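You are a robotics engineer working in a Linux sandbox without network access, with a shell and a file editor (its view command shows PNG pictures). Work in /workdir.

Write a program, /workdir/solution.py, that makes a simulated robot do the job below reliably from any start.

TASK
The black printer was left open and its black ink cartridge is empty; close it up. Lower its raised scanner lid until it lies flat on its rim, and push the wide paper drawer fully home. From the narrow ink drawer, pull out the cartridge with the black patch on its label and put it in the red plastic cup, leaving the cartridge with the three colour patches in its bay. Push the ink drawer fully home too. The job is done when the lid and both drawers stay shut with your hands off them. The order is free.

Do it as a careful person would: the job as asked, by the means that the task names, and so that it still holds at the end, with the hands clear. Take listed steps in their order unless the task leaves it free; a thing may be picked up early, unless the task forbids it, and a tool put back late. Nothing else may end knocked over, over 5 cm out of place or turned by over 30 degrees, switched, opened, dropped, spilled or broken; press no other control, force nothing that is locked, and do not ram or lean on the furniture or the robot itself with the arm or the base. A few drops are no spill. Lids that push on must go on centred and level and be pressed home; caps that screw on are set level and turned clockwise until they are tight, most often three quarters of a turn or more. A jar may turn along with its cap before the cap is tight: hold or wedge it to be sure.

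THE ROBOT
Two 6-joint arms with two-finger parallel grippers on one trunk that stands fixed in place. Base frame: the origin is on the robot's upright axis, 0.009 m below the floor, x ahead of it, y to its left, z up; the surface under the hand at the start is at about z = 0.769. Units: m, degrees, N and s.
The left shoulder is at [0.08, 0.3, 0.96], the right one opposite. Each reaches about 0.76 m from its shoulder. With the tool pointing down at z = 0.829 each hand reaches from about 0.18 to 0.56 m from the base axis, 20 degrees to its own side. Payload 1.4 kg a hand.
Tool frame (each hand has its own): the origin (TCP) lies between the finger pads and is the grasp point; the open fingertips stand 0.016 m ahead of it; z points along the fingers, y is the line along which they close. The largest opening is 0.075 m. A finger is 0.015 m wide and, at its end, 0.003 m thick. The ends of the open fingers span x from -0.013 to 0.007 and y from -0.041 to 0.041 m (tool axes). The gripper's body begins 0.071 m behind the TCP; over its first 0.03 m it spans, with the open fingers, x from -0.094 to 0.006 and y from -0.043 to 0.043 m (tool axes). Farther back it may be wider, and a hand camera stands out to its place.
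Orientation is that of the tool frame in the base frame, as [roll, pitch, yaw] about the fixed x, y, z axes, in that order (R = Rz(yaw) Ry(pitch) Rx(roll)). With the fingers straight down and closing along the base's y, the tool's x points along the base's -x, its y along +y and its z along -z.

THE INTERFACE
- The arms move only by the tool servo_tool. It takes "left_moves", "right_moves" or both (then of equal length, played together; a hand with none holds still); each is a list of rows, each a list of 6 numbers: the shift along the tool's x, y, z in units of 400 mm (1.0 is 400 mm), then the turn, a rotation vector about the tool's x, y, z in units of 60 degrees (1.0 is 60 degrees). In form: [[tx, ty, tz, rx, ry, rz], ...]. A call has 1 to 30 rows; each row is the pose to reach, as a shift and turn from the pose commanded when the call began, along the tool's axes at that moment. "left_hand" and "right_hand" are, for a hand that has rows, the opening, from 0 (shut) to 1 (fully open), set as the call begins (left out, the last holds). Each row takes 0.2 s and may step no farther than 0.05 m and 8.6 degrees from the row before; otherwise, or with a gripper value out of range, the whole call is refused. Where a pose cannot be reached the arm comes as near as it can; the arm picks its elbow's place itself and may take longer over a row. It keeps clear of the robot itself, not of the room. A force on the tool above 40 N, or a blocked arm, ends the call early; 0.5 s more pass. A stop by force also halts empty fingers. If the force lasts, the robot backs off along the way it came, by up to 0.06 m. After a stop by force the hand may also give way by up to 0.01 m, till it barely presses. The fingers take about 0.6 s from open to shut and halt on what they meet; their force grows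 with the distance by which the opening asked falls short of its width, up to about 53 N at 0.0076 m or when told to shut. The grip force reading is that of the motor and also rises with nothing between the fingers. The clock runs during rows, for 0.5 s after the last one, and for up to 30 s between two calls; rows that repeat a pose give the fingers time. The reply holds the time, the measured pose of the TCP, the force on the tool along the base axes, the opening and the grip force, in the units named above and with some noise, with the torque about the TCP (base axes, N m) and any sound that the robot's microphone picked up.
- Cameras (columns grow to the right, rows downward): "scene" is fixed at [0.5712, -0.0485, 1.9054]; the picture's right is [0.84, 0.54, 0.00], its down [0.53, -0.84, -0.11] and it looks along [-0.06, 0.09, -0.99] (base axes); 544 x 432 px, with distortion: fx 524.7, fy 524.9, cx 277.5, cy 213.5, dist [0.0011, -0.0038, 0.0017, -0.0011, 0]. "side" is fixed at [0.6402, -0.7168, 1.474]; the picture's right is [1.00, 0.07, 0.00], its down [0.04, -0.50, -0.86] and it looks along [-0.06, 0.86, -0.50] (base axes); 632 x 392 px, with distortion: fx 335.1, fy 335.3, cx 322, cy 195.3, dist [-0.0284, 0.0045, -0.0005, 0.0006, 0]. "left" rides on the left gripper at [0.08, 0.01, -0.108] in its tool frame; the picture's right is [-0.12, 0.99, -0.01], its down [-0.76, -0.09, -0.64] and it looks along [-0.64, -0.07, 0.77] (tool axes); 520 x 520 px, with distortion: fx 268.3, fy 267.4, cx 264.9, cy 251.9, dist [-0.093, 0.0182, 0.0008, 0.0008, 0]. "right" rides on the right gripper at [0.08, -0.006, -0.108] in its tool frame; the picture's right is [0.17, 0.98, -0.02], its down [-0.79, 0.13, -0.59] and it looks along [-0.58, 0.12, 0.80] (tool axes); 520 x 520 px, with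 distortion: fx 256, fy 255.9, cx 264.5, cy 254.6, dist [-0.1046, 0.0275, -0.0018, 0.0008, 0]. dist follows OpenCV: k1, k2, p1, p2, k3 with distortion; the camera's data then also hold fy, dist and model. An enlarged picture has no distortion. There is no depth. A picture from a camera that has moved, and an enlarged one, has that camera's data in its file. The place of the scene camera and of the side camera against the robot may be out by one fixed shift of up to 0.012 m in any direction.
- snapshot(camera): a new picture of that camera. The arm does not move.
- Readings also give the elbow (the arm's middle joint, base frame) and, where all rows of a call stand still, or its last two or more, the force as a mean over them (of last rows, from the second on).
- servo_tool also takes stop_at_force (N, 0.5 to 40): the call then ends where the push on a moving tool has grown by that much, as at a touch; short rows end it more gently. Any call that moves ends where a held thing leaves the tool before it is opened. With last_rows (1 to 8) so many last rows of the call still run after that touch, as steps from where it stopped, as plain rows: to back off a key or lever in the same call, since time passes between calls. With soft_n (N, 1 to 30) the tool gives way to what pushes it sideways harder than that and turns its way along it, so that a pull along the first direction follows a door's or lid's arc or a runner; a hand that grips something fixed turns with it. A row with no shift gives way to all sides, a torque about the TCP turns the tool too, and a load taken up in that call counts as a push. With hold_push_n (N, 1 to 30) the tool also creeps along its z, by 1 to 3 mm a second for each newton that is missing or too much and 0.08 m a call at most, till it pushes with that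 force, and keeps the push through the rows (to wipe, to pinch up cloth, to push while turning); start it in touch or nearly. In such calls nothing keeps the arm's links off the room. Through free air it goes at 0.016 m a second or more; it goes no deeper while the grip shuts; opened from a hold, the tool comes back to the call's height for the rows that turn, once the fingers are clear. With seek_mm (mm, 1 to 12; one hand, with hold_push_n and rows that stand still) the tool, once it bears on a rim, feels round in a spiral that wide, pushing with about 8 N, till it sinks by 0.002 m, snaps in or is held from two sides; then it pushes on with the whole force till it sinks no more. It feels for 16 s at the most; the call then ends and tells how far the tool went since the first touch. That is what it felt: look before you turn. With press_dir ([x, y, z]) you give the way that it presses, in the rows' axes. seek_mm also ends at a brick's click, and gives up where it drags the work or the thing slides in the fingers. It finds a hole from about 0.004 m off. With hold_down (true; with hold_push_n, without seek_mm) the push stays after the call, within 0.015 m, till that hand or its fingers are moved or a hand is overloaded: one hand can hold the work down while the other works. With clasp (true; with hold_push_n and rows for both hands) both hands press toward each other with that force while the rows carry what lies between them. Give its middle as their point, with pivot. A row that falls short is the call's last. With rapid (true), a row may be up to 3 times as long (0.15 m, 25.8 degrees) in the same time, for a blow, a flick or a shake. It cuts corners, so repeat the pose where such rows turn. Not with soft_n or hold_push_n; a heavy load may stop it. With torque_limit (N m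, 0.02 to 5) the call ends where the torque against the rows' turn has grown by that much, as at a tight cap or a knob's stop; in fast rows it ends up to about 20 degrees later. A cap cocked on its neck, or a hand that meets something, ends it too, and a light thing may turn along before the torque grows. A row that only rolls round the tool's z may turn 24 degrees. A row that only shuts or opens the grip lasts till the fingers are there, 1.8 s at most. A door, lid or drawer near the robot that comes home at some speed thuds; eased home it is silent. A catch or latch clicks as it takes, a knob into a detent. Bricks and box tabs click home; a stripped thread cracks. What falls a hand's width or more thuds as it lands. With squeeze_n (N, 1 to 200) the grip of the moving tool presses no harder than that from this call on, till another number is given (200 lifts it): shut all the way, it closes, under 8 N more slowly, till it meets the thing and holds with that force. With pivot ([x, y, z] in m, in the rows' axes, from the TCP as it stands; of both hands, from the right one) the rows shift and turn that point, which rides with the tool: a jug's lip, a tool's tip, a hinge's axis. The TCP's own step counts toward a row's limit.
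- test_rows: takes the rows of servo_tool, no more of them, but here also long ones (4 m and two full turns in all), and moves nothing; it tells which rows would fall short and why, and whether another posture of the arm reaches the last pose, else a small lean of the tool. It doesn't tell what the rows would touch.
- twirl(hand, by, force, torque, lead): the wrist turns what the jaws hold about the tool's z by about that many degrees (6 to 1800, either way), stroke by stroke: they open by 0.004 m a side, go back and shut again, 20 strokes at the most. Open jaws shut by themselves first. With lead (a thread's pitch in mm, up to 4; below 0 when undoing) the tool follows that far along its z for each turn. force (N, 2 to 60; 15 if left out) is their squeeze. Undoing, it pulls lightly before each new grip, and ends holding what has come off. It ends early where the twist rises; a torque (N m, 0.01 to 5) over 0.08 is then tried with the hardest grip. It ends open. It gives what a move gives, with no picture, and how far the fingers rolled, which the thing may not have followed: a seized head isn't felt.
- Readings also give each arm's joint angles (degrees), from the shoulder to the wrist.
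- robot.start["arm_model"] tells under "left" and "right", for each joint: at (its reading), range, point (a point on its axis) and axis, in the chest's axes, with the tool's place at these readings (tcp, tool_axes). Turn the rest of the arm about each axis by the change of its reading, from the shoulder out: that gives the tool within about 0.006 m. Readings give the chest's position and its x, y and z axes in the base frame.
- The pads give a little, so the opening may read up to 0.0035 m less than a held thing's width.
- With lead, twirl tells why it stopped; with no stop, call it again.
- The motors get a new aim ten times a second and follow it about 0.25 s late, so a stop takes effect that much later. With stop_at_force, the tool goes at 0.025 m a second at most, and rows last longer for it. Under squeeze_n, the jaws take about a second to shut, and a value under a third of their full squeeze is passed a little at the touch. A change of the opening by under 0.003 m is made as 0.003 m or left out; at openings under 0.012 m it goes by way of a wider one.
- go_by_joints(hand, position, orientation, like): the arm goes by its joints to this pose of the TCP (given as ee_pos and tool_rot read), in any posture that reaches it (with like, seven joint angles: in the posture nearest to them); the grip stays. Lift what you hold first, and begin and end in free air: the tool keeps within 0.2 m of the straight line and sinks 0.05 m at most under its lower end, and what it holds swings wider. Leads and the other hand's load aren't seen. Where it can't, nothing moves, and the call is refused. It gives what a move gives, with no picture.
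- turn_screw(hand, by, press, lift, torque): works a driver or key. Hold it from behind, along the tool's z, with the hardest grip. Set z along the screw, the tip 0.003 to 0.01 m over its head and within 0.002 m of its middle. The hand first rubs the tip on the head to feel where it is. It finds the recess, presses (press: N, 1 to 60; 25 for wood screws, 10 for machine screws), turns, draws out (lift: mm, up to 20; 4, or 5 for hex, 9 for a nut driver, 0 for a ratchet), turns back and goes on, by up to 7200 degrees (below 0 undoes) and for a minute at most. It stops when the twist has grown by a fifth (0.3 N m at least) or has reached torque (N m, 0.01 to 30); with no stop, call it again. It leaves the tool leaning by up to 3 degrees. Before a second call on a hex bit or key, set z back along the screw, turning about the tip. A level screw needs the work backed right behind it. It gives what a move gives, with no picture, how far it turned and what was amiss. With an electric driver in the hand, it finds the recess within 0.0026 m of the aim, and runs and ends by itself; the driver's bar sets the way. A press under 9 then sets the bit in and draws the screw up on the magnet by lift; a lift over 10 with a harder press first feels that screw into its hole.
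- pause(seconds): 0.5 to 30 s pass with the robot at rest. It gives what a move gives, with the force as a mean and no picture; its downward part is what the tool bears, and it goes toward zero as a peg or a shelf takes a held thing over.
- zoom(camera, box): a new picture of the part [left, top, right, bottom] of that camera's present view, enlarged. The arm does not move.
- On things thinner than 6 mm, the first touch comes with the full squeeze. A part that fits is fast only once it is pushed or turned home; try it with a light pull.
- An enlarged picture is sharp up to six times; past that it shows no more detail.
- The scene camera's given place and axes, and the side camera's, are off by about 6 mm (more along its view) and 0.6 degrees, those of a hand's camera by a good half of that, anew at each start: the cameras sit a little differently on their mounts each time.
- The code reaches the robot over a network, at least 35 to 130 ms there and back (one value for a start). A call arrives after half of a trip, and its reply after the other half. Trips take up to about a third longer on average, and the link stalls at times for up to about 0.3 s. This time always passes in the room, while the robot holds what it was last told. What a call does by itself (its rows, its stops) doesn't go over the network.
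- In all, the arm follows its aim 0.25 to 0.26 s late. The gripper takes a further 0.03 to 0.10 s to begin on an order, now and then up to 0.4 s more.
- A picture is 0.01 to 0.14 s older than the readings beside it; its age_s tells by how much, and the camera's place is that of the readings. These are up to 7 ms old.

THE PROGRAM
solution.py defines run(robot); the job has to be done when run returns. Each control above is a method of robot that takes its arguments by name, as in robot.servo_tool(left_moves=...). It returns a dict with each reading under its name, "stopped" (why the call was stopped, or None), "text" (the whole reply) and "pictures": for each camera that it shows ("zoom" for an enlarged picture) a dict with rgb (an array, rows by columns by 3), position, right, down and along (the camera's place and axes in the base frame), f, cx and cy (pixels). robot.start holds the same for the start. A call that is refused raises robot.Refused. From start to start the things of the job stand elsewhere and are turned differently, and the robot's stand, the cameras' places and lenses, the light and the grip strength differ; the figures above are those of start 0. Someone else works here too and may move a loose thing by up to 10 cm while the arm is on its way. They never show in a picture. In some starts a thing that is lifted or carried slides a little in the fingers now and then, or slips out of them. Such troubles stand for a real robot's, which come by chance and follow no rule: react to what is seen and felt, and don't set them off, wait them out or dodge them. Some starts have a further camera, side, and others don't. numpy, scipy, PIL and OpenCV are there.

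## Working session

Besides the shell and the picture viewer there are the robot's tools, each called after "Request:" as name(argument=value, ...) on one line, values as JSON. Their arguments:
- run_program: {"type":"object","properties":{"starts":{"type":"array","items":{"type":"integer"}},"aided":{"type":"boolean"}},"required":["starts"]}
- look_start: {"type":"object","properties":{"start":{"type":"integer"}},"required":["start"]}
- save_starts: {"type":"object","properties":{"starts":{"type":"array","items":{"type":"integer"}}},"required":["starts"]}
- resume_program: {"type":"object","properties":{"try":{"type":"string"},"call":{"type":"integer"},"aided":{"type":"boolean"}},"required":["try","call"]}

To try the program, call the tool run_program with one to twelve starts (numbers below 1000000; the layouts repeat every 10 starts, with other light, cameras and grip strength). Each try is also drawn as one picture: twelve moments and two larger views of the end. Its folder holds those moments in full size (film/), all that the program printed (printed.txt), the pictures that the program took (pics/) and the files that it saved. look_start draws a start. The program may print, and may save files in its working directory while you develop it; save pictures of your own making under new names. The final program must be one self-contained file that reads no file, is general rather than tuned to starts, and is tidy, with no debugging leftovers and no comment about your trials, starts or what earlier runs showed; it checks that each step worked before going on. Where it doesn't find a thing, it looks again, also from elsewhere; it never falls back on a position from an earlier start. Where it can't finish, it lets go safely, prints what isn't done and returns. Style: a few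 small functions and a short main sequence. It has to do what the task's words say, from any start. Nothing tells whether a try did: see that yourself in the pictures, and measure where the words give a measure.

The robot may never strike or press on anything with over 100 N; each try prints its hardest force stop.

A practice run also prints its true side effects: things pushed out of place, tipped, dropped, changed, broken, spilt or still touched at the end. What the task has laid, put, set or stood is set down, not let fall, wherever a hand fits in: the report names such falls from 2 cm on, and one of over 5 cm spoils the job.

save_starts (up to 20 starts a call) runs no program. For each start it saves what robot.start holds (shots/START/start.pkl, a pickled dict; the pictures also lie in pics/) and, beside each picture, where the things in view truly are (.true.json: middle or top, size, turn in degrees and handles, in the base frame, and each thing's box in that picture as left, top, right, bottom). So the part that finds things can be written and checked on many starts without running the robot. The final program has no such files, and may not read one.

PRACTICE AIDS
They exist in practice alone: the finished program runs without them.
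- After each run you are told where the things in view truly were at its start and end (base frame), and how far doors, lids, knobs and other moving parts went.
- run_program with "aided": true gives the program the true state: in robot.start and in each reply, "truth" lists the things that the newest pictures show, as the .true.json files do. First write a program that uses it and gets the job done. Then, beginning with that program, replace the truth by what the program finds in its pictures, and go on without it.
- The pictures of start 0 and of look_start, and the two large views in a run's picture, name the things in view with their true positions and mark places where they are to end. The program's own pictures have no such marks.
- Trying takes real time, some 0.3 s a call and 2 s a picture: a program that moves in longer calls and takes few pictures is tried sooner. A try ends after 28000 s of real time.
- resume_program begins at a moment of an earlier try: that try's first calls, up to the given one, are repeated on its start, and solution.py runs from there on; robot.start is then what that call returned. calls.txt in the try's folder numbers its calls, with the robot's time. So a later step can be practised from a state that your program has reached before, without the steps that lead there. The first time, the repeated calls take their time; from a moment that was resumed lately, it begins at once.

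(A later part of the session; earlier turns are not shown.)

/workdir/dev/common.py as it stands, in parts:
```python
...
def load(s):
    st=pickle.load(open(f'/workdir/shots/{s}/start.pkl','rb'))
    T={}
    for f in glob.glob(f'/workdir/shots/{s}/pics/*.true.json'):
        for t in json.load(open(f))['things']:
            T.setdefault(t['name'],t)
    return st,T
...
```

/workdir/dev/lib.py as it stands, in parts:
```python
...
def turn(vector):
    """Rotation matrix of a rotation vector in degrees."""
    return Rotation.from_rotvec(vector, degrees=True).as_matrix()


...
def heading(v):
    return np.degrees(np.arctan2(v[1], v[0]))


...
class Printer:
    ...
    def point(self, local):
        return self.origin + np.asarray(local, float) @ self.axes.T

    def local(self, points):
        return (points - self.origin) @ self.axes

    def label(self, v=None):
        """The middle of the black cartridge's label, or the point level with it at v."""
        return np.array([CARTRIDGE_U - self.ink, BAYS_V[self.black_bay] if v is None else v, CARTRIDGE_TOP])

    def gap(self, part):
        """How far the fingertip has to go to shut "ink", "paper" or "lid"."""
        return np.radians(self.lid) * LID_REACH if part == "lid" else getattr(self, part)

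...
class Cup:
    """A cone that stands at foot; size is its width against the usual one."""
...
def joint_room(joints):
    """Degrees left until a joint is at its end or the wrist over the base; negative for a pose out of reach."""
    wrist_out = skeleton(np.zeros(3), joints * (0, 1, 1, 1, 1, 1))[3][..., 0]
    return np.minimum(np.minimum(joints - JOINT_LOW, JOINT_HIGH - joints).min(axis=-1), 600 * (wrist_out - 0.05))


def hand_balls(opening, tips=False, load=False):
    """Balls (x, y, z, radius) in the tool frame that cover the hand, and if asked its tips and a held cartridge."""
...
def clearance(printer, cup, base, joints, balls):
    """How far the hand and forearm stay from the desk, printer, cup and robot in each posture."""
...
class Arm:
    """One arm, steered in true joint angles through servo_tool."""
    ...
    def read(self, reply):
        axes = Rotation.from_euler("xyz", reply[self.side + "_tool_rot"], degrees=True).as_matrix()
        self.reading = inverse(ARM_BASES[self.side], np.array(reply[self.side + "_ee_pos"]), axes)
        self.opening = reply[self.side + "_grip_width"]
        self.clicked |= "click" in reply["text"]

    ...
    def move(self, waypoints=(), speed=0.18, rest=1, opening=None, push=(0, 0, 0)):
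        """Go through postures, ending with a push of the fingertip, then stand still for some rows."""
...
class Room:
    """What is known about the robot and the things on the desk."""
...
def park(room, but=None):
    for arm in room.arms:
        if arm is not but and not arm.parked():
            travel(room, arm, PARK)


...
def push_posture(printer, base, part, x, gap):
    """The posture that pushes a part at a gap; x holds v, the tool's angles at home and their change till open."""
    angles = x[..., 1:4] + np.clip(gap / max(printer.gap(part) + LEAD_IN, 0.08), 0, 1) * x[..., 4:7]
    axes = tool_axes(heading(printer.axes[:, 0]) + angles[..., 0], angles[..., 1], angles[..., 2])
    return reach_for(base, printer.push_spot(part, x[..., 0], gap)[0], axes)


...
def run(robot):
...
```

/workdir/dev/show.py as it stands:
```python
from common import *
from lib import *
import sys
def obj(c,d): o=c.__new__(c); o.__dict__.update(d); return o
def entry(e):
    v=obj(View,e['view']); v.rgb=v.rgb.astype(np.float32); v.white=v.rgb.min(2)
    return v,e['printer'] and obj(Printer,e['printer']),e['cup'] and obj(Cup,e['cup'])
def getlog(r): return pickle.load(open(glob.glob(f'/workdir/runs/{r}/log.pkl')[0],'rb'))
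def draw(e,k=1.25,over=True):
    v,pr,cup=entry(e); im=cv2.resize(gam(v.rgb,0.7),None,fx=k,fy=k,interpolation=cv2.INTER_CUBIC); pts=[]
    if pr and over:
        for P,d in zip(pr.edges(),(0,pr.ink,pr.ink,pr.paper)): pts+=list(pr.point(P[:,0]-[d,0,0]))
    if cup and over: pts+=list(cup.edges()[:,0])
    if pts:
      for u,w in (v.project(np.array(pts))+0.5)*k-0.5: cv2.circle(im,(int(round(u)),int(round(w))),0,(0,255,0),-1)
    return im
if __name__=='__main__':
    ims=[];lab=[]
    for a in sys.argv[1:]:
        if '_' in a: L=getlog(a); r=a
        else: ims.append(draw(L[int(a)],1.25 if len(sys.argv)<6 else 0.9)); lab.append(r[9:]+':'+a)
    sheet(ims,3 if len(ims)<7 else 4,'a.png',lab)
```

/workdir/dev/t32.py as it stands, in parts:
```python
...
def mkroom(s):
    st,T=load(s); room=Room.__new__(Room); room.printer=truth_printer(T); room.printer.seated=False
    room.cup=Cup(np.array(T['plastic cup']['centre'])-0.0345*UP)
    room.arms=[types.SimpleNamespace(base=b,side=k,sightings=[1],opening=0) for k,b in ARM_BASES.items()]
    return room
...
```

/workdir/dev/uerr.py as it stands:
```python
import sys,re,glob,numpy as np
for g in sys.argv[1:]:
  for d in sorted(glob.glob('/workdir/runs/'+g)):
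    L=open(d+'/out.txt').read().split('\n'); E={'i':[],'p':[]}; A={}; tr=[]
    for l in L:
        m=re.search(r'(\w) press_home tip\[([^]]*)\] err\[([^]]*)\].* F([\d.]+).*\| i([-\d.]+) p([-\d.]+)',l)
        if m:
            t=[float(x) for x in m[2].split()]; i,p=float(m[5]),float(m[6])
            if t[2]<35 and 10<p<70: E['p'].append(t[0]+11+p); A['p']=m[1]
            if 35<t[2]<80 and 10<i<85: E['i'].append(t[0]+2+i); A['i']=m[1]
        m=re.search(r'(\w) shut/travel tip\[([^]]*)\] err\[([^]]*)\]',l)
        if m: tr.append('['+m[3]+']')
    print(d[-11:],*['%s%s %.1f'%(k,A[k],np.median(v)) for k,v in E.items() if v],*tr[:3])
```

```bash
cd /workdir/dev && grep -n -E 'learn|fit |mount' ../runs/034_start79/out.txt | awk 'NR<4 || /learn/' ; awk '/plan plan_push/{c++} c>=3' ../runs/034_start79/out.txt | cut -c1-190 | head -64; python3 uerr.py '03[34]*'
```

```text
4:  mount [1.7 -0.4 -1.4]
9:  mount [0.1 1.4 -5.2]
15:  fit [100.5 80.0] [1.00 1.00 0.86 1.00]
36:  learn surprise [13.1 -1.6 -1.4] [-0.0 -0.5 2.3] offs [-0.2 0.2 -0.1 -1.0 0.9 -2.2] shift [4 -9 -2]
41:  learn surprise [-1.1 -6.5 -1.8] [0.8 -0.4 0.9] offs [0.2 -0.2 0.3 -1.3 1.1 -2.0] shift [-2 -16 -4]
46:  learn surprise [-1.9 6.3 0.7] [-0.2 -0.8 -0.2] offs [-0.1 -0.1 0.2 -1.5 1.1 -2.3] shift [1 -8 -5]
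52:  learn surprise [11.0 -2.9 -2.3] [-0.6 -3.3 0.5] offs [-0.0 0.0 0.0 -0.5 -2.5 -2.2] shift [0 -3 -5]
57:  learn surprise [0.1 1.1 -2.7] [-0.1 -0.9 -0.4] offs [-0.1 0.2 0.0 -0.6 -2.9 -2.3] shift [-0 -2 -6]
62:  learn surprise [-0.3 -1.6 -0.2] [0.1 -0.2 0.5] offs [0.1 0.1 0.2 -0.6 -2.9 -2.3] shift [-0 -4 -7]
69:  learn surprise [1.8 -1.2 0.3] [0.2 0.2 0.3] offs [0.1 -0.1 0.1 -1.3 1.1 -2.2] shift [1 -11 -5]
73:  learn surprise [0.8 0.1 -0.3] [0.4 0.2 0.4] offs [0.2 -0.2 -0.1 -1.1 1.2 -2.1] shift [1 -13 -6]
  plan plan_push 0.24 [-0.10 20.57 60.72 -75.77 2.01 -0.62 -0.53]
  plan plan_push 0.39 [0.10 23.27 65.99 -85.47 1.24 -9.34 16.67]
  plan plan_push 0.39 [-0.10 39.03 64.51 -91.82 12.36 -3.04 -2.98]
  plan plan_push 14.76 [0.09 60.00 75.00 24.34 2.82 15.48 4.57]
  plan route 0.05 [-7.48 -14.02 0.69 0.69 1.72 -0.64]
83 l shut/travel tip[-123.4 -96.9 12.8] err[-0.3 0.1 -1.2] dq[0.19 0.70 0.68 -0.11 0.27 -0.51] op0.0 ft[1 0 3]
84 l press_home tip[-103.6 -96.1 13.3] err[1.8 0.8 -0.7] dq[-0.05 0.42 0.02 0.22 -0.05 -0.39] op0.0 F0.1 ft[-4 -2 3]
85 l press_home tip[-95.8 -95.3 13.3] err[0.8 1.7 -0.7] dq[-0.22 0.49 -0.09 0.20 0.05 -0.40] op0.0 F0.0 ft[-3 -1 3]
86 l press_home tip[-93.9 -95.9 6.0] err[-5.1 1.1 -8.0] dq[-0.43 0.34 -0.63 -0.55 -0.16 -0.43] op0.0 F0.0 ft[-4 -1 1] | i0.0 p79.8 l24.8 c[-84 -402 57] t1 cup[-84 -402 36] pr[0 0 0]
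87 l press_home tip[-91.6 -97.4 5.1] err[-4.7 -0.5 -8.9] dq[-0.22 0.36 -0.56 -0.93 -0.30 -0.45] op0.0 F1.1 ft[-5 -1 3] | i0.0 p79.0 l24.8 c[-84 -402 57] t1 cup[-84 -402 36] pr[0 0 0]
88 l press_home tip[-89.4 -97.5 5.4] err[-4.8 -0.6 -8.6] dq[-0.32 0.31 -0.62 -0.69 0.04 -0.47] op0.0 F2.1 ft[-6 -2 3] | i0.0 p76.8 l24.8 c[-84 -402 57] t1 cup[-84 -402 36] pr[0 0 0]
89 l press_home tip[-87.1 -97.4 5.7] err[-4.6 -0.5 -8.3] dq[-0.24 0.51 -0.47 -1.30 -0.22 -0.51] op0.0 F3.2 ft[-6 -2 1] | i0.0 p75.0 l24.8 c[-84 -402 57] t1 cup[-84 -402 36] pr[-0 -0 0]
90 l press_home tip[-83.5 -97.4 6.0] err[-3.4 -0.5 -8.0] dq[-0.18 0.40 -0.21 -1.36 -0.18 -0.48] op0.0 F4.2 ft[-6 -1 1] | i0.0 p71.3 l24.8 c[-84 -402 57] t1 cup[-84 -402 36] pr[0 0 0]
91 l press_home tip[-78.5 -97.6 6.0] err[-2.0 -0.7 -8.0] dq[-0.04 0.28 0.12 -1.57 -0.35 -0.35] op0.0 F5.0 ft[-6 -1 -0] | i0.0 p66.2 l24.8 c[-84 -402 57] t1 cup[-84 -402 36] pr[-0 -0 0]
92 l press_home tip[-60.4 -104.2 7.0] err[0.1 -7.3 -7.0] dq[0.40 0.20 -0.34 -0.40 0.43 -0.45] op0.0 F5.4 ft[-4 -1 -2] | i0.0 p48.0 l24.8 c[-84 -402 57] t1 cup[-84 -402 36] pr[0 0 0]
93 l press_home tip[-36.8 -102.4 16.5] err[5.6 -5.5 2.5] dq[0.38 0.58 0.34 -0.08 0.76 -0.24] op0.0 F5.4 ft[-6 -3 3] | i0.0 p23.1 l24.8 c[-84 -402 57] t1 cup[-84 -402 36] pr[-0 -0 0]
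94 l press_home tip[-22.8 -99.2 23.6] err[7.0 -2.3 9.6] dq[0.26 1.05 0.05 1.05 0.45 -0.12] op0.0 F4.0 ft[-5 -0 3] | i0.0 p8.9 l24.7 c[-84 -402 57] t1 cup[-84 -402 36] pr[0 0 0]
95 l back_off tip[-22.8 -99.2 24.1] err[0.0 -0.0 0.5] dq[-0.24 -0.66 -0.53 -0.37 -0.14 -0.36] op8.2 ft[-1 0 -1] | i-0.0 p5.7 l24.7 c[-84 -402 57] t1 cup[-84 -402 36] pr[-0 -0 0]
96 l back_off/slide tip[-74.0 -116.3 48.3] err[-1.4 1.3 -3.8] dq[-0.10 -1.16 0.69 -0.65 0.08 0.13] op8.2 ft[4 1 -2]
97 l park/travel tip[-461.0 -194.8 346.4] err[1.6 -3.1 -0.2] dq[2.61 0.03 -1.05 0.78 -1.60 2.06] op8.2 ft[2 -1 -2]
  view 25 shut scene
  cup ('[-85.7 -402.0 -0.0]', np.float64(1.032))
  plan plan_push 0.24 [-0.10 20.57 60.72 -75.77 2.01 -0.62 -0.53]
  plan plan_push 0.39 [0.10 23.27 65.99 -85.47 1.24 -9.34 16.67]
  plan plan_push 0.39 [-0.10 39.03 64.51 -91.82 12.36 -3.04 -2.98]
  plan plan_push 14.76 [0.09 60.00 75.00 24.34 2.82 15.48 4.57]
99 l shut/travel tip[-124.5 -97.3 13.3] err[-1.5 -0.4 -0.7] dq[-0.24 0.91 0.32 -0.89 -0.34 -0.39] op0.0 ft[0 1 2]
100 l press_home tip[-104.8 -96.9 16.2] err[1.8 -0.0 2.2] dq[0.06 0.90 -0.42 0.50 -0.18 -0.19] op0.0 F0.3 ft[-3 -1 2]
101 l press_home tip[-97.6 -97.5 14.7] err[0.2 -0.5 0.7] dq[0.01 0.90 -0.69 0.52 -0.18 -0.23] op0.0 F0.0 ft[-3 -1 3]
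102 l press_home tip[-91.5 -96.0 14.4] err[-0.9 0.9 0.4] dq[-0.18 0.88 -0.76 0.59 -0.17 -0.31] op0.0 F0.0 ft[-4 -1 2]
103 l press_home tip[-83.9 -94.9 15.8] err[0.6 2.0 1.8] dq[-0.29 0.70 -0.47 0.89 0.14 -0.17] op0.0 F0.2 ft[-2 -1 3]
104 l press_home tip[-77.2 -96.2 14.0] err[-0.3 0.7 -0.0] dq[-0.24 0.70 -0.55 0.53 0.18 -0.31] op0.0 F0.1 ft[-2 -0 1]
105 l press_home tip[-59.2 -94.8 16.7] err[-0.0 2.1 2.7] dq[-0.32 1.02 -0.55 0.48 0.11 -0.40] op0.0 F0.1 ft[-4 -1 3]
106 l press_home tip[-40.8 -96.0 16.3] err[0.4 0.9 2.3] dq[-0.29 0.88 -0.54 0.70 0.43 -0.56] op0.0 F0.1 ft[-3 -2 2]
107 l press_home tip[-34.1 -94.9 15.7] err[-0.3 2.0 1.7] dq[-0.38 0.85 -0.55 0.62 0.30 -0.59] op0.0 F0.1 ft[-5 -2 2]
108 l press_home tip[-26.4 -94.9 15.1] err[0.7 2.0 1.1] dq[-0.27 0.65 -0.26 0.51 0.11 -0.45] op0.0 F0.1 ft[-2 -1 1]
109 l press_home tip[-19.8 -95.7 13.5] err[-0.4 1.3 -0.5] dq[-0.23 0.63 -0.61 0.74 -0.03 -0.25] op0.0 F0.0 ft[-5 -2 3] | i0.0 p5.6 l24.7 c[-84 -402 57] t1 cup[-84 -402 36] pr[-0 -0 0]
110 l press_home tip[-18.5 -94.8 6.6] err[-5.6 2.1 -7.4] dq[-0.50 0.53 -0.91 -0.28 -0.11 -0.40] op0.0 F0.1 ft[-5 -2 2]
111 l press_home tip[-16.2 -99.1 4.9] err[-4.7 -2.2 -9.1] dq[-0.22 0.38 -0.74 -0.66 0.28 -0.39] op0.0 F1.4 ft[-7 -3 2] | i0.0 p5.5 l24.7 c[-84 -402 57] t1 cup[-84 -402 36] pr[-0 -0 0]
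112 l press_home tip[-15.1 -98.8 4.9] err[-6.0 -1.9 -9.1] dq[-0.30 0.58 -1.04 -0.66 0.31 -0.44] op0.0 F2.4 ft[-7 -2 3] | i0.0 p4.7 l24.7 c[-84 -402 57] t1 cup[-84 -402 36] pr[0 0 0]
    heard: click
113 l press_home tip[-10.6 -100.9 5.9] err[-2.5 -4.0 -8.1] dq[-0.01 0.34 -0.30 -1.09 0.40 -0.35] op0.0 F3.7 ft[-6 -1 -0] | i0.0 p-0.0 l24.7 c[-84 -402 57] t1 cup[-84 -402 36] pr[0 -1 0]
114 l shut tip[-48.4 -98.4 11.4] err[-2.7 -1.5 -2.6] dq[0.11 -0.73 -0.14 -0.06 -0.02 0.39] op0.0 ft[4 1 -3] | i0.0 p0.0 l24.7 c[-84 -402 57] t1 cup[-84 -402 36] pr[0 -1 0]
  plan plan_look 0.29 [-9.27 100.50 0.93 0.25]
115 l park/travel tip[-466.9 -192.4 344.6] err[-4.3 -0.7 -2.0] dq[-0.63 0.55 -0.52 0.63 0.42 -0.16] op0.0 ft[3 -1 1]
  plan route 0.01 [1.94 0.34 -1.23 -2.39 0.46 0.43]
116 r looks/travel tip[-61.0 -70.5 251.4] err[-2.9 -1.5 2.9] dq[-0.10 1.33 -1.06 -0.38 0.00 -0.53] op29.6 ft[0 -5 2]
  view 26 find_lid right
  lid 22.5
  view 27 shut scene
  cup ('[-85.8 -402.3 -0.0]', np.float64(1.036))
  plan plan_push 0.29 [-0.16 7.47 36.43 82.47 -0.22 17.83 3.17]
  plan plan_push 0.24 [-0.16 55.62 31.26 70.36 -4.76 12.22 4.86]
  plan route 0.02 [-1.70 -3.83 -3.29 -1.47 -0.08 0.53]
119 r shut/travel tip[60.6 -159.7 288.3] err[-0.4 0.3 5.3] dq[-0.29 -0.74 0.52 -0.08 0.45 0.28] op0.0 ft[1 6 3]
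125 r press_home tip[53.2 -161.3 264.6] err[0.9 -1.3 -2.1] dq[0.45 -0.30 -0.60 0.12 -0.13 -0.20] op0.0 F0.0 ft[3 7 3] | i0.0 p0.0 l24.0 c[-84 -402 57] t1 cup[-84 -402 36] pr[0 -1 0]
126 r press_home tip[49.2 -160.7 263.0] err[0.5 -0.7 4.1] dq[0.32 -0.03 -0.08 0.04 0.14 0.00] op0.0 F0.0 ft[2 6 3] | i0.0 p0.0 l23.5 c[-84 -402 57] t1 cup[-84 -402 36] pr[0 -1 0]
127 r press_home tip[46.2 -160.2 258.6] err[-1.3 -0.2 2.5] dq[0.20 -0.04 -0.35 0.20 -0.06 0.05] op0.0 F0.3 ft[2 4 2] | i0.0 p0.0 l22.6 c[-84 -402 57] t1 cup[-84 -402 36] pr[0 -1 0]
128 r press_home tip[43.3 -160.3 253.7] err[-2.1 -0.3 2.4] dq[0.06 -0.17 -0.02 -0.19 0.19 -0.14] op0.0 F0.5 ft[2 5 2] | i0.0 p0.0 l21.5 c[-84 -402 57] t1 cup[-84 -402 36] pr[0 -1 0]
129 r press_home tip[40.6 -160.9 251.9] err[-2.7 -0.9 5.8] dq[0.10 -0.26 0.94 -1.07 -0.07 -0.00] op0.0 F0.6 ft[-1 -2 0] | i0.0 p0.0 l21.1 c[-84 -402 57] t1 cup[-84 -402 36] pr[0 -1 0]
130 r press_home tip[38.8 -161.5 241.9] err[-3.5 -1.5 -1.9] dq[0.07 -0.15 -0.34 -0.43 -0.13 -0.03] op0.0 F1.0 ft[0 -2 -1] | i0.0 p0.0 l19.2 c[-84 -402 57] t1 cup[-84 -402 36] pr[0 -1 0]
131 r press_home tip[32.2 -160.6 215.6] err[-3.2 -0.6 -8.4] dq[0.09 0.30 -0.15 -0.38 -0.23 -0.14] op0.0 F0.7 ft[-3 -8 -4] | i0.0 p0.0 l14.3 c[-84 -402 57] t1 cup[-84 -402 36] pr[0 -1 0]
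132 r press_home tip[27.9 -159.2 197.6] err[-0.7 0.8 -0.2] dq[0.15 0.26 1.32 -1.02 0.19 -0.41] op0.0 F0.0 ft[-2 -3 -0] | i0.0 p0.0 l10.8 c[-84 -402 57] t1 cup[-84 -402 36] pr[0 -1 0]
133 r press_home tip[25.0 -158.5 180.3] err[-0.3 1.5 0.4] dq[0.20 0.53 0.76 -0.32 0.08 -0.30] op0.0 F0.0 ft[1 4 3] | i0.0 p0.0 l7.5 c[-84 -402 57] t1 cup[-84 -402 36] pr[0 -1 0]
033_start70 il -5.4 pl -7.7 [-0.1 -0.3 -0.4] [-1.0 -0.3 -2.5] [1.7 0.9 3.9]
033_start71 il -5.8 pl -4.0 [-1.5 0.6 -1.6] [-2.1 2.3 -2.6] [-0.3 -1.2 0.8]
033_start72 il -2.5 pr -7.6 [-2.2 0.3 -3.3] [0.6 1.3 1.0] [-0.3 0.4 0.2]
033_start73 il -2.2 pl -4.8 [-1.8 -1.2 0.2] [-1.8 -0.5 -0.6] [1.4 0.5 -0.8]
033_start74 il -2.4 pl -2.4 [-0.6 1.4 -1.2] [-1.9 -1.0 -2.8] [1.3 0.5 1.6]
033_start75 il -2.4 pl -5.0 [-0.9 0.5 -1.1] [-2.5 -2.2 -2.5] [1.3 -0.0 0.3]
034_start76 il -7.4 pl 3.6 [0.4 -1.4 -0.1] [-3.3 -0.2 -3.4] [-0.7 -2.1 -2.7]
034_start77 il -2.7 pl -4.1 [-0.7 1.9 -1.1] [-1.9 3.5 -2.7] [1.9 -0.2 0.7]
034_start78 il -2.9 pl -5.5 [-1.3 1.5 -1.4] [-1.8 -2.1 -1.8] [-0.4 -0.3 -0.5]
034_start79 il 0.3 pl -1.4 [-3.4 -0.4 -2.7] [-0.3 0.1 -1.2] [-1.5 -0.4 -0.7]
034_start87 il -5.1 pl -7.1 [-1.0 2.8 -1.6] [-2.4 1.8 -1.3] [0.7 -1.1 2.7]
034_start88 il -1.3 pl -5.2 [-0.9 1.1 -3.6] [-1.5 -3.3 -1.8] [0.5 0.2 -1.8]
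```

```bash
cd /workdir/dev && cat > t40.py <<'E'
import sys,glob,re
for d in sorted(glob.glob('/workdir/runs/'+sys.argv[1]),key=lambda d:int(d.split('start')[1])%10):
    try: L=open(d+'/out.txt').read().split('\n')
    except Exception: continue
    plans=[];zs=[];Fs=[];pl=None
    for l in L:
        if 'plan plan_push' in l: plans.append((float(l.split()[2]),l[l.index('['):]))
        if 'shut/travel' in l and plans: cur=min(plans); plans=[]
        m=re.search(r'press_home tip\[([^]]*)\].* F([\d.]+)',l)
        if m:
            t=[float(x) for x in m[1].split()]
            if t[2]<40: zs.append(t[2]);Fs.append(float(m[2])); pl=cur
    if zs: print(d[-11:],'z %.1f..%.1f F%.1f'%(min(zs),max(zs),max(Fs)),[round(float(x)) for x in pl[1][1:-1].split()[1:4]])
E
python3 t40.py '03*'
```

```text
030_start50 z 6.1..16.7 F2.4 [21, 62, -81]
033_start70 z 5.2..15.7 F2.6 [1, 56, -84]
031_start60 z 9.8..18.8 F3.3 [-7, 63, 89]
030_start51 z 8.7..15.4 F2.2 [21, 62, -84]
033_start71 z 9.2..16.7 F2.4 [-8, 60, 91]
033_start72 z 10.4..16.5 F2.4 [21, 63, -90]
030_start52 z 9.8..17.5 F2.8 [-11, 62, 89]
030_start53 z 10.7..16.4 F2.4 [-9, 62, 68]
033_start73 z 10.5..14.8 F2.4 [-5, 60, 66]
033_start74 z 5.7..17.8 F3.3 [0, 57, -83]
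030_start54 z 5.3..18.2 F2.6 [-3, 59, -83]
031_start65 z 11.1..13.9 F2.3 [-20, 54, -110]
032_start65 z 10.8..14.0 F2.3 [-25, 54, -110]
033_start75 z 11.6..13.7 F2.3 [-40, 44, -140]
030_start56 z 6.9..22.3 F2.2 [-1, 57, -83]
031_start66 z 7.6..18.8 F2.3 [-1, 57, -83]
034_start76 z 6.0..16.4 F2.6 [-8, 62, 86]
034_start87 z 11.3..15.2 F2.6 [-8, 62, 90]
031_start67 z 8.6..16.5 F2.2 [-6, 63, 91]
034_start77 z 8.9..15.4 F2.5 [-6, 63, 91]
030_start57 z 9.2..17.4 F2.1 [-8, 62, 90]
034_start88 z 11.8..14.3 F2.1 [-11, 55, -104]
034_start78 z 11.6..15.7 F2.4 [-16, 56, -105]
030_start58 z 9.6..16.1 F4.2 [-9, 55, -105]
031_start68 z 11.3..14.4 F2.5 [-13, 56, -104]
034_start79 z 4.9..23.6 F5.4 [21, 61, -76]
031_start69 z 8.5..21.0 F2.2 [20, 61, -76]
030_start59 z 3.9..21.3 F4.2 [21, 61, -73]
```

```bash
cd /workdir/dev && cat t32.py common.py; nproc; cat > t41.py <<'E'
from t32 import *
for s in range(10):
    r=mkroom(s); p=r.printer
    print(s,p.origin.round(3),round(heading(p.axes[:,0])),'cup',r.cup.foot.round(3),p.local(r.cup.foot).round(3),'cart',p.point(p.label()).round(3),p.black_bay,round(p.lid))
E
python3 t41.py
```

```text
from show import *
import lib, inspect, types
src=inspect.getsource(lib.clearance).replace("def clearance","def parts").replace("return (np.min(distances, axis=0) - radii).min(axis=-1)","return np.array(distances)-radii, local")
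exec(src,lib.__dict__)
def truth_printer(T):
    l=T['printer scanner lid']; h=np.array(T['printer paper drawer']['handles'][0]); o=np.array(l['pivot'])
    Q=turn(UP*heading(o-h)); pr=Printer(o-Q@HINGE,Q,T['printer ink drawer']['now'],T['printer paper drawer']['now']); pr.lid=l['now']
    return pr
def mkroom(s):
    st,T=load(s); room=Room.__new__(Room); room.printer=truth_printer(T); room.printer.seated=False
    room.cup=Cup(np.array(T['plastic cup']['centre'])-0.0345*UP)
    room.arms=[types.SimpleNamespace(base=b,side=k,sightings=[1],opening=0) for k,b in ARM_BASES.items()]
    return room
if __name__=='__main__':
  for s in range(10):
    room=mkroom(s)
    for part in sys.argv[1:]:
        if part=='paper': room.printer.ink=0
        if part=='lid': room.printer.ink=room.printer.paper=0
        cost,x,arm=min([(*plan_push(room,a,part,st),a) for a in room.arms for st in PUSH_STRIPS_V[part]],key=lambda o:o[0])
        q=push_posture(room.printer,arm.base,part,x,0)
        D,_=lib.parts(room.printer.with_gap(part,0),room.cup,arm.base,q,hand_balls(0))
        qs=np.array([push_posture(room.printer,arm.base,part,x,g) for g in np.linspace(0,room.printer.gap(part)+LEAD_IN,5)])
        print(s,part[:3],arm.side[0],'%.2f'%cost,(x[:4]*(1e3,1,1,1)).round().astype(int),'jr%d'%joint_room(qs).min(),*np.minimum(D.min(1)*1e3,99).round().astype(int))
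import pickle, json, glob, os, numpy as np, cv2
from PIL import Image
def load(s):
    st=pickle.load(open(f'/workdir/shots/{s}/start.pkl','rb'))
    T={}
    for f in glob.glob(f'/workdir/shots/{s}/pics/*.true.json'):
        for t in json.load(open(f))['things']:
            T.setdefault(t['name'],t)
    return st,T
def sheet(ims,cols,name,labels=None):
    h=max(i.shape[0] for i in ims); w=max(i.shape[1] for i in ims)
    rows=(len(ims)+cols-1)//cols
    S=np.zeros((rows*h,cols*w,3),np.uint8)
    for k,i in enumerate(ims):
        if i.ndim==2: i=np.dstack([i]*3)
        i=np.ascontiguousarray(i).copy()
        if labels: cv2.putText(i,str(labels[k]),(5,20),0,0.7,(255,255,0),2)
        S[k//cols*h:k//cols*h+i.shape[0],k%cols*w:k%cols*w+i.shape[1]]=i
    Image.fromarray(S).save('/workdir/tmp/'+name)
def gam(i,g=0.6):
    return (255*(i/255.)**g).astype(np.uint8)
from scipy.spatial.transform import Rotation as Rot
np.set_printoptions(precision=4,suppress=True,linewidth=170)
def proj(p,P):
    R=np.array([p['right'],p['down'],p['along']]); q=(np.asarray(P,float).reshape(-1,3)-p['position'])@R.T
    x,y=q[:,0]/q[:,2],q[:,1]/q[:,2]
    if 'dist' in p:
        k1,k2,p1,p2,k3=p['dist']; r=x*x+y*y; s=1+k1*r+k2*r*r
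        x,y=x*s+2*p1*x*y+p2*(r+2*x*x),y*s+p1*(r+2*y*y)+2*p2*x*y
    return np.c_[x*p['f']+p['cx'],y*p.get('fy',p['f'])+p['cy']]
def rect(p,o,a,b,ra,rb,res,grid=0.01,g=0.6):
    A=np.arange(ra[0],ra[1],res);B=np.arange(rb[0],rb[1],res)
    P=np.array(o)+A[None,:,None]*np.array(a)+B[:,None,None]*np.array(b)
    uv=proj(p,P).reshape(len(B),len(A),2).astype(np.float32)
    im=gam(cv2.remap(p['rgb'],uv[...,0],uv[...,1],cv2.INTER_CUBIC),g).copy()
    if grid:
        ov=im.copy()
        for t in np.arange(np.ceil(ra[0]/grid),ra[1]/grid):
            x=int(round((t*grid-ra[0])/res)); cv2.line(ov,(x,0),(x,len(B)),(0,255,0),1)
        for t in np.arange(np.ceil(rb[0]/grid),rb[1]/grid):
            y=int(round((t*grid-rb[0])/res)); cv2.line(ov,(0,y),(len(A),y),(0,255,0),1)
        im=cv2.addWeighted(im,0.8,ov,0.2,0)
        for t in np.arange(np.ceil(ra[0]/grid),ra[1]/grid):
            if t%2==0: cv2.putText(im,'%d'%round(t*grid*1000),(int((t*grid-ra[0])/res)-10,10),0,0.35,(255,255,0),1)
        for t in np.arange(np.ceil(rb[0]/grid),rb[1]/grid):
            if t%2==0: cv2.putText(im,'%d'%round(t*grid*1000),(0,int((t*grid-rb[0])/res)+4),0,0.35,(255,255,0),1)
    return im
def pic(f):
    p=json.load(open(f[:-4]+'.json')); p={k:(np.array(v) if isinstance(v,list) else v) for k,v in p.items()}; p['rgb']=np.array(Image.open(f).convert('RGB')); return p
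def frame(T):
    l=T['printer scanner lid']; h=np.array(T['printer paper drawer']['handles'][0]); o=np.array(l['pivot'])
    yaw=np.degrees(np.arctan2(o[1]-h[1],o[0]-h[0])); o=o-[0,0,0.135]
    return o,yaw,Rot.from_euler('z',yaw,degrees=True).as_matrix()
2
0 [0.647 0.167 0.769] 1 cup [ 0.565 -0.203  0.769] [-0.09  -0.368 -0.   ] cart [0.606 0.025 0.835] 0 28
1 [0.556 0.188 0.765] 1 cup [ 0.396 -0.27   0.765] [-0.17  -0.455 -0.   ] cart [0.519 0.046 0.831] 0 28
2 [0.579 0.188 0.765] -6 cup [ 0.33  -0.215  0.765] [-0.208 -0.425 -0.   ] cart [0.525 0.051 0.831] 0 30
3 [0.526 0.097 0.766] 1 cup [ 0.318 -0.129  0.766] [-0.214 -0.22  -0.   ] cart [ 0.487 -0.046  0.832] 0 27
4 [0.634 0.113 0.753] -5 cup [ 0.469 -0.156  0.753] [-0.14  -0.283 -0.   ] cart [ 0.582 -0.025  0.819] 0 30
5 [0.275 0.548 0.768] 50 cup [0.371 0.232 0.769] [-0.179 -0.277  0.001] cart [0.353 0.421 0.834] 0 36
6 [0.665 0.121 0.76 ] -7 cup [ 0.562 -0.233  0.761] [-0.062 -0.364  0.001] cart [ 0.602 -0.014  0.826] 0 32
7 [0.581 0.191 0.767] 3 cup [ 0.51  -0.16   0.767] [-0.089 -0.347 -0.   ] cart [0.549 0.048 0.833] 0 32
8 [0.263 0.591 0.763] 50 cup [0.398 0.233 0.763] [-0.188 -0.333 -0.   ] cart [0.341 0.464 0.829] 0 34
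9 [0.698 0.089 0.759] -47 cup [ 0.346 -0.123  0.761] [-0.083 -0.402  0.002] cart [0.562 0.027 0.825] 0 25
```

```bash
cd /workdir/dev && cat > mc.py <<'E'
"""planning-only Monte Carlo on perturbed layouts"""
import sys,io,contextlib,copy,time
from t32 import mkroom,load,np,lib
L=lib
def trial(s,seed,dp=0.05,dy=8,dc=0.07):
    rg=np.random.default_rng(seed); r0=mkroom(s); p=r0.printer; p.seated=True
    cl=p.local(r0.cup.foot); piv=p.point(p.label())
    p.axes=L.turn(L.UP*rg.uniform(-dy,dy))@p.axes; p.origin=piv+np.r_[rg.uniform(-dp,dp,2),0]-p.axes@p.label()
    p.black_bay=int(rg.integers(2)); p.lid=rg.uniform(22,42); lid=p.lid; p.lid=70
    while True:
        c=cl+np.r_[rg.uniform(-dc,dc,2),0]
        if c[0]<-0.05 and (c[1]<-0.26 or c[0]<-0.2) and p.point(c)[0]>0.27: break
    cup=L.Cup(p.point(c)); st,_=load(s); notes=[]
    class R:
        start=st
        class Refused(Exception): pass
    def send(self,aims,rest=1,opening=None):
        q=np.array(aims); jr=L.joint_room(q).min()
        if jr<-1.5: notes.append('jr%.0f %s'%(jr,sys._getframe(2).f_code.co_name+'/'+sys._getframe(3).f_code.co_name))
        self.aim=aims[-1]; self.reading=self.goal.copy()
        if opening is not None: self.opening=opening
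    L.Arm.send=send; L.Arm.view=lambda s:None; L.Room.view=lambda s,*a:None
    L.camera_shift=lambda *a:np.zeros(3); L.find_printer=lambda r:p; L.find_cup=lambda r:cup; L.cup_in=lambda *a:cup
    L.sight_printer=lambda r,a:a.sightings.append(1); L.sight_cup=lambda r,a:True; L.lid_angle=lambda *a:lid
    L.bay_is_filled=lambda r:False; L.cup_is_filled=lambda r:L.park(r) or True
    def grip(a,h):
        a.opening=0.021; c=L.clearance(p,cup,a.base,a.goal,L.hand_balls(L.GRASP_OPENING))
        if c<0.002: notes.append('graspclear %.1f'%(c*1e3))
    L.grip=grip
    def press(pr,arm,part,x):
        arm.move([L.push_posture(pr,arm.base,part,x,g) for g in np.linspace(pr.gap(part),0,5)]); arm.clicked=True; return 0,1
    L.press_home=press
    o=io.StringIO()
    with contextlib.redirect_stdout(o): L.run(R)
    t=o.getvalue().strip().split('\n'); ok=len(t)==1 and not notes
    print(s,seed,'ok' if ok else 'BAD cart%s yaw%d bay%d cup%s lid%d %s %s'%(piv[:0].tolist() or p.point((-0.045,-0.157,0))[:2].round(2),L.heading(p.axes[:,0]),p.black_bay,cup.foot[:2].round(2),lid,sorted(set(t[:-1])),sorted(set(notes))[:3]),flush=True)
if __name__=='__main__':
    for seed in range(int(sys.argv[1]),int(sys.argv[2])): trial(seed%10,seed)
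E
export OMP_NUM_THREADS=1 OPENBLAS_NUM_THREADS=1; time (python3 mc.py 0 40 > /tmp/m1 2>&1 & python3 mc.py 40 80 > /tmp/m2 2>&1; wait); cat /tmp/m1 /tmp/m2 | grep -c ok; cat /tmp/m1 /tmp/m2 | grep -v ' ok'
```

```text
Still running in the background as job /tmp/bash_jobs.1000/d0cee9846ee1 (pid 7996).
```

```bash
cat /tmp/m1 /tmp/m2 | grep -c ' ok'; cat /tmp/m1 /tmp/m2 | grep -v ' ok'
```

```text
62
```

```bash
cat /tmp/bash_jobs.1000/d0cee9846ee1/stdout; cd /workdir/dev; sed -i 's/trial(seed%10,seed)/trial(seed%10,seed,*map(float,sys.argv[3:]))/' mc.py; export OMP_NUM_THREADS=1 OPENBLAS_NUM_THREADS=1; (python3 mc.py 100 150 0.11 20 0.1 > /tmp/m1 2>&1 &) ; (python3 mc.py 150 200 0.11 20 0.1 > /tmp/m2 2>&1 &)
```

```text
79
5 75 BAD cart[0.33 0.43] yaw45 bay0 cup[0.28 0.19] lid40 [] ['graspclear -0.3']
```

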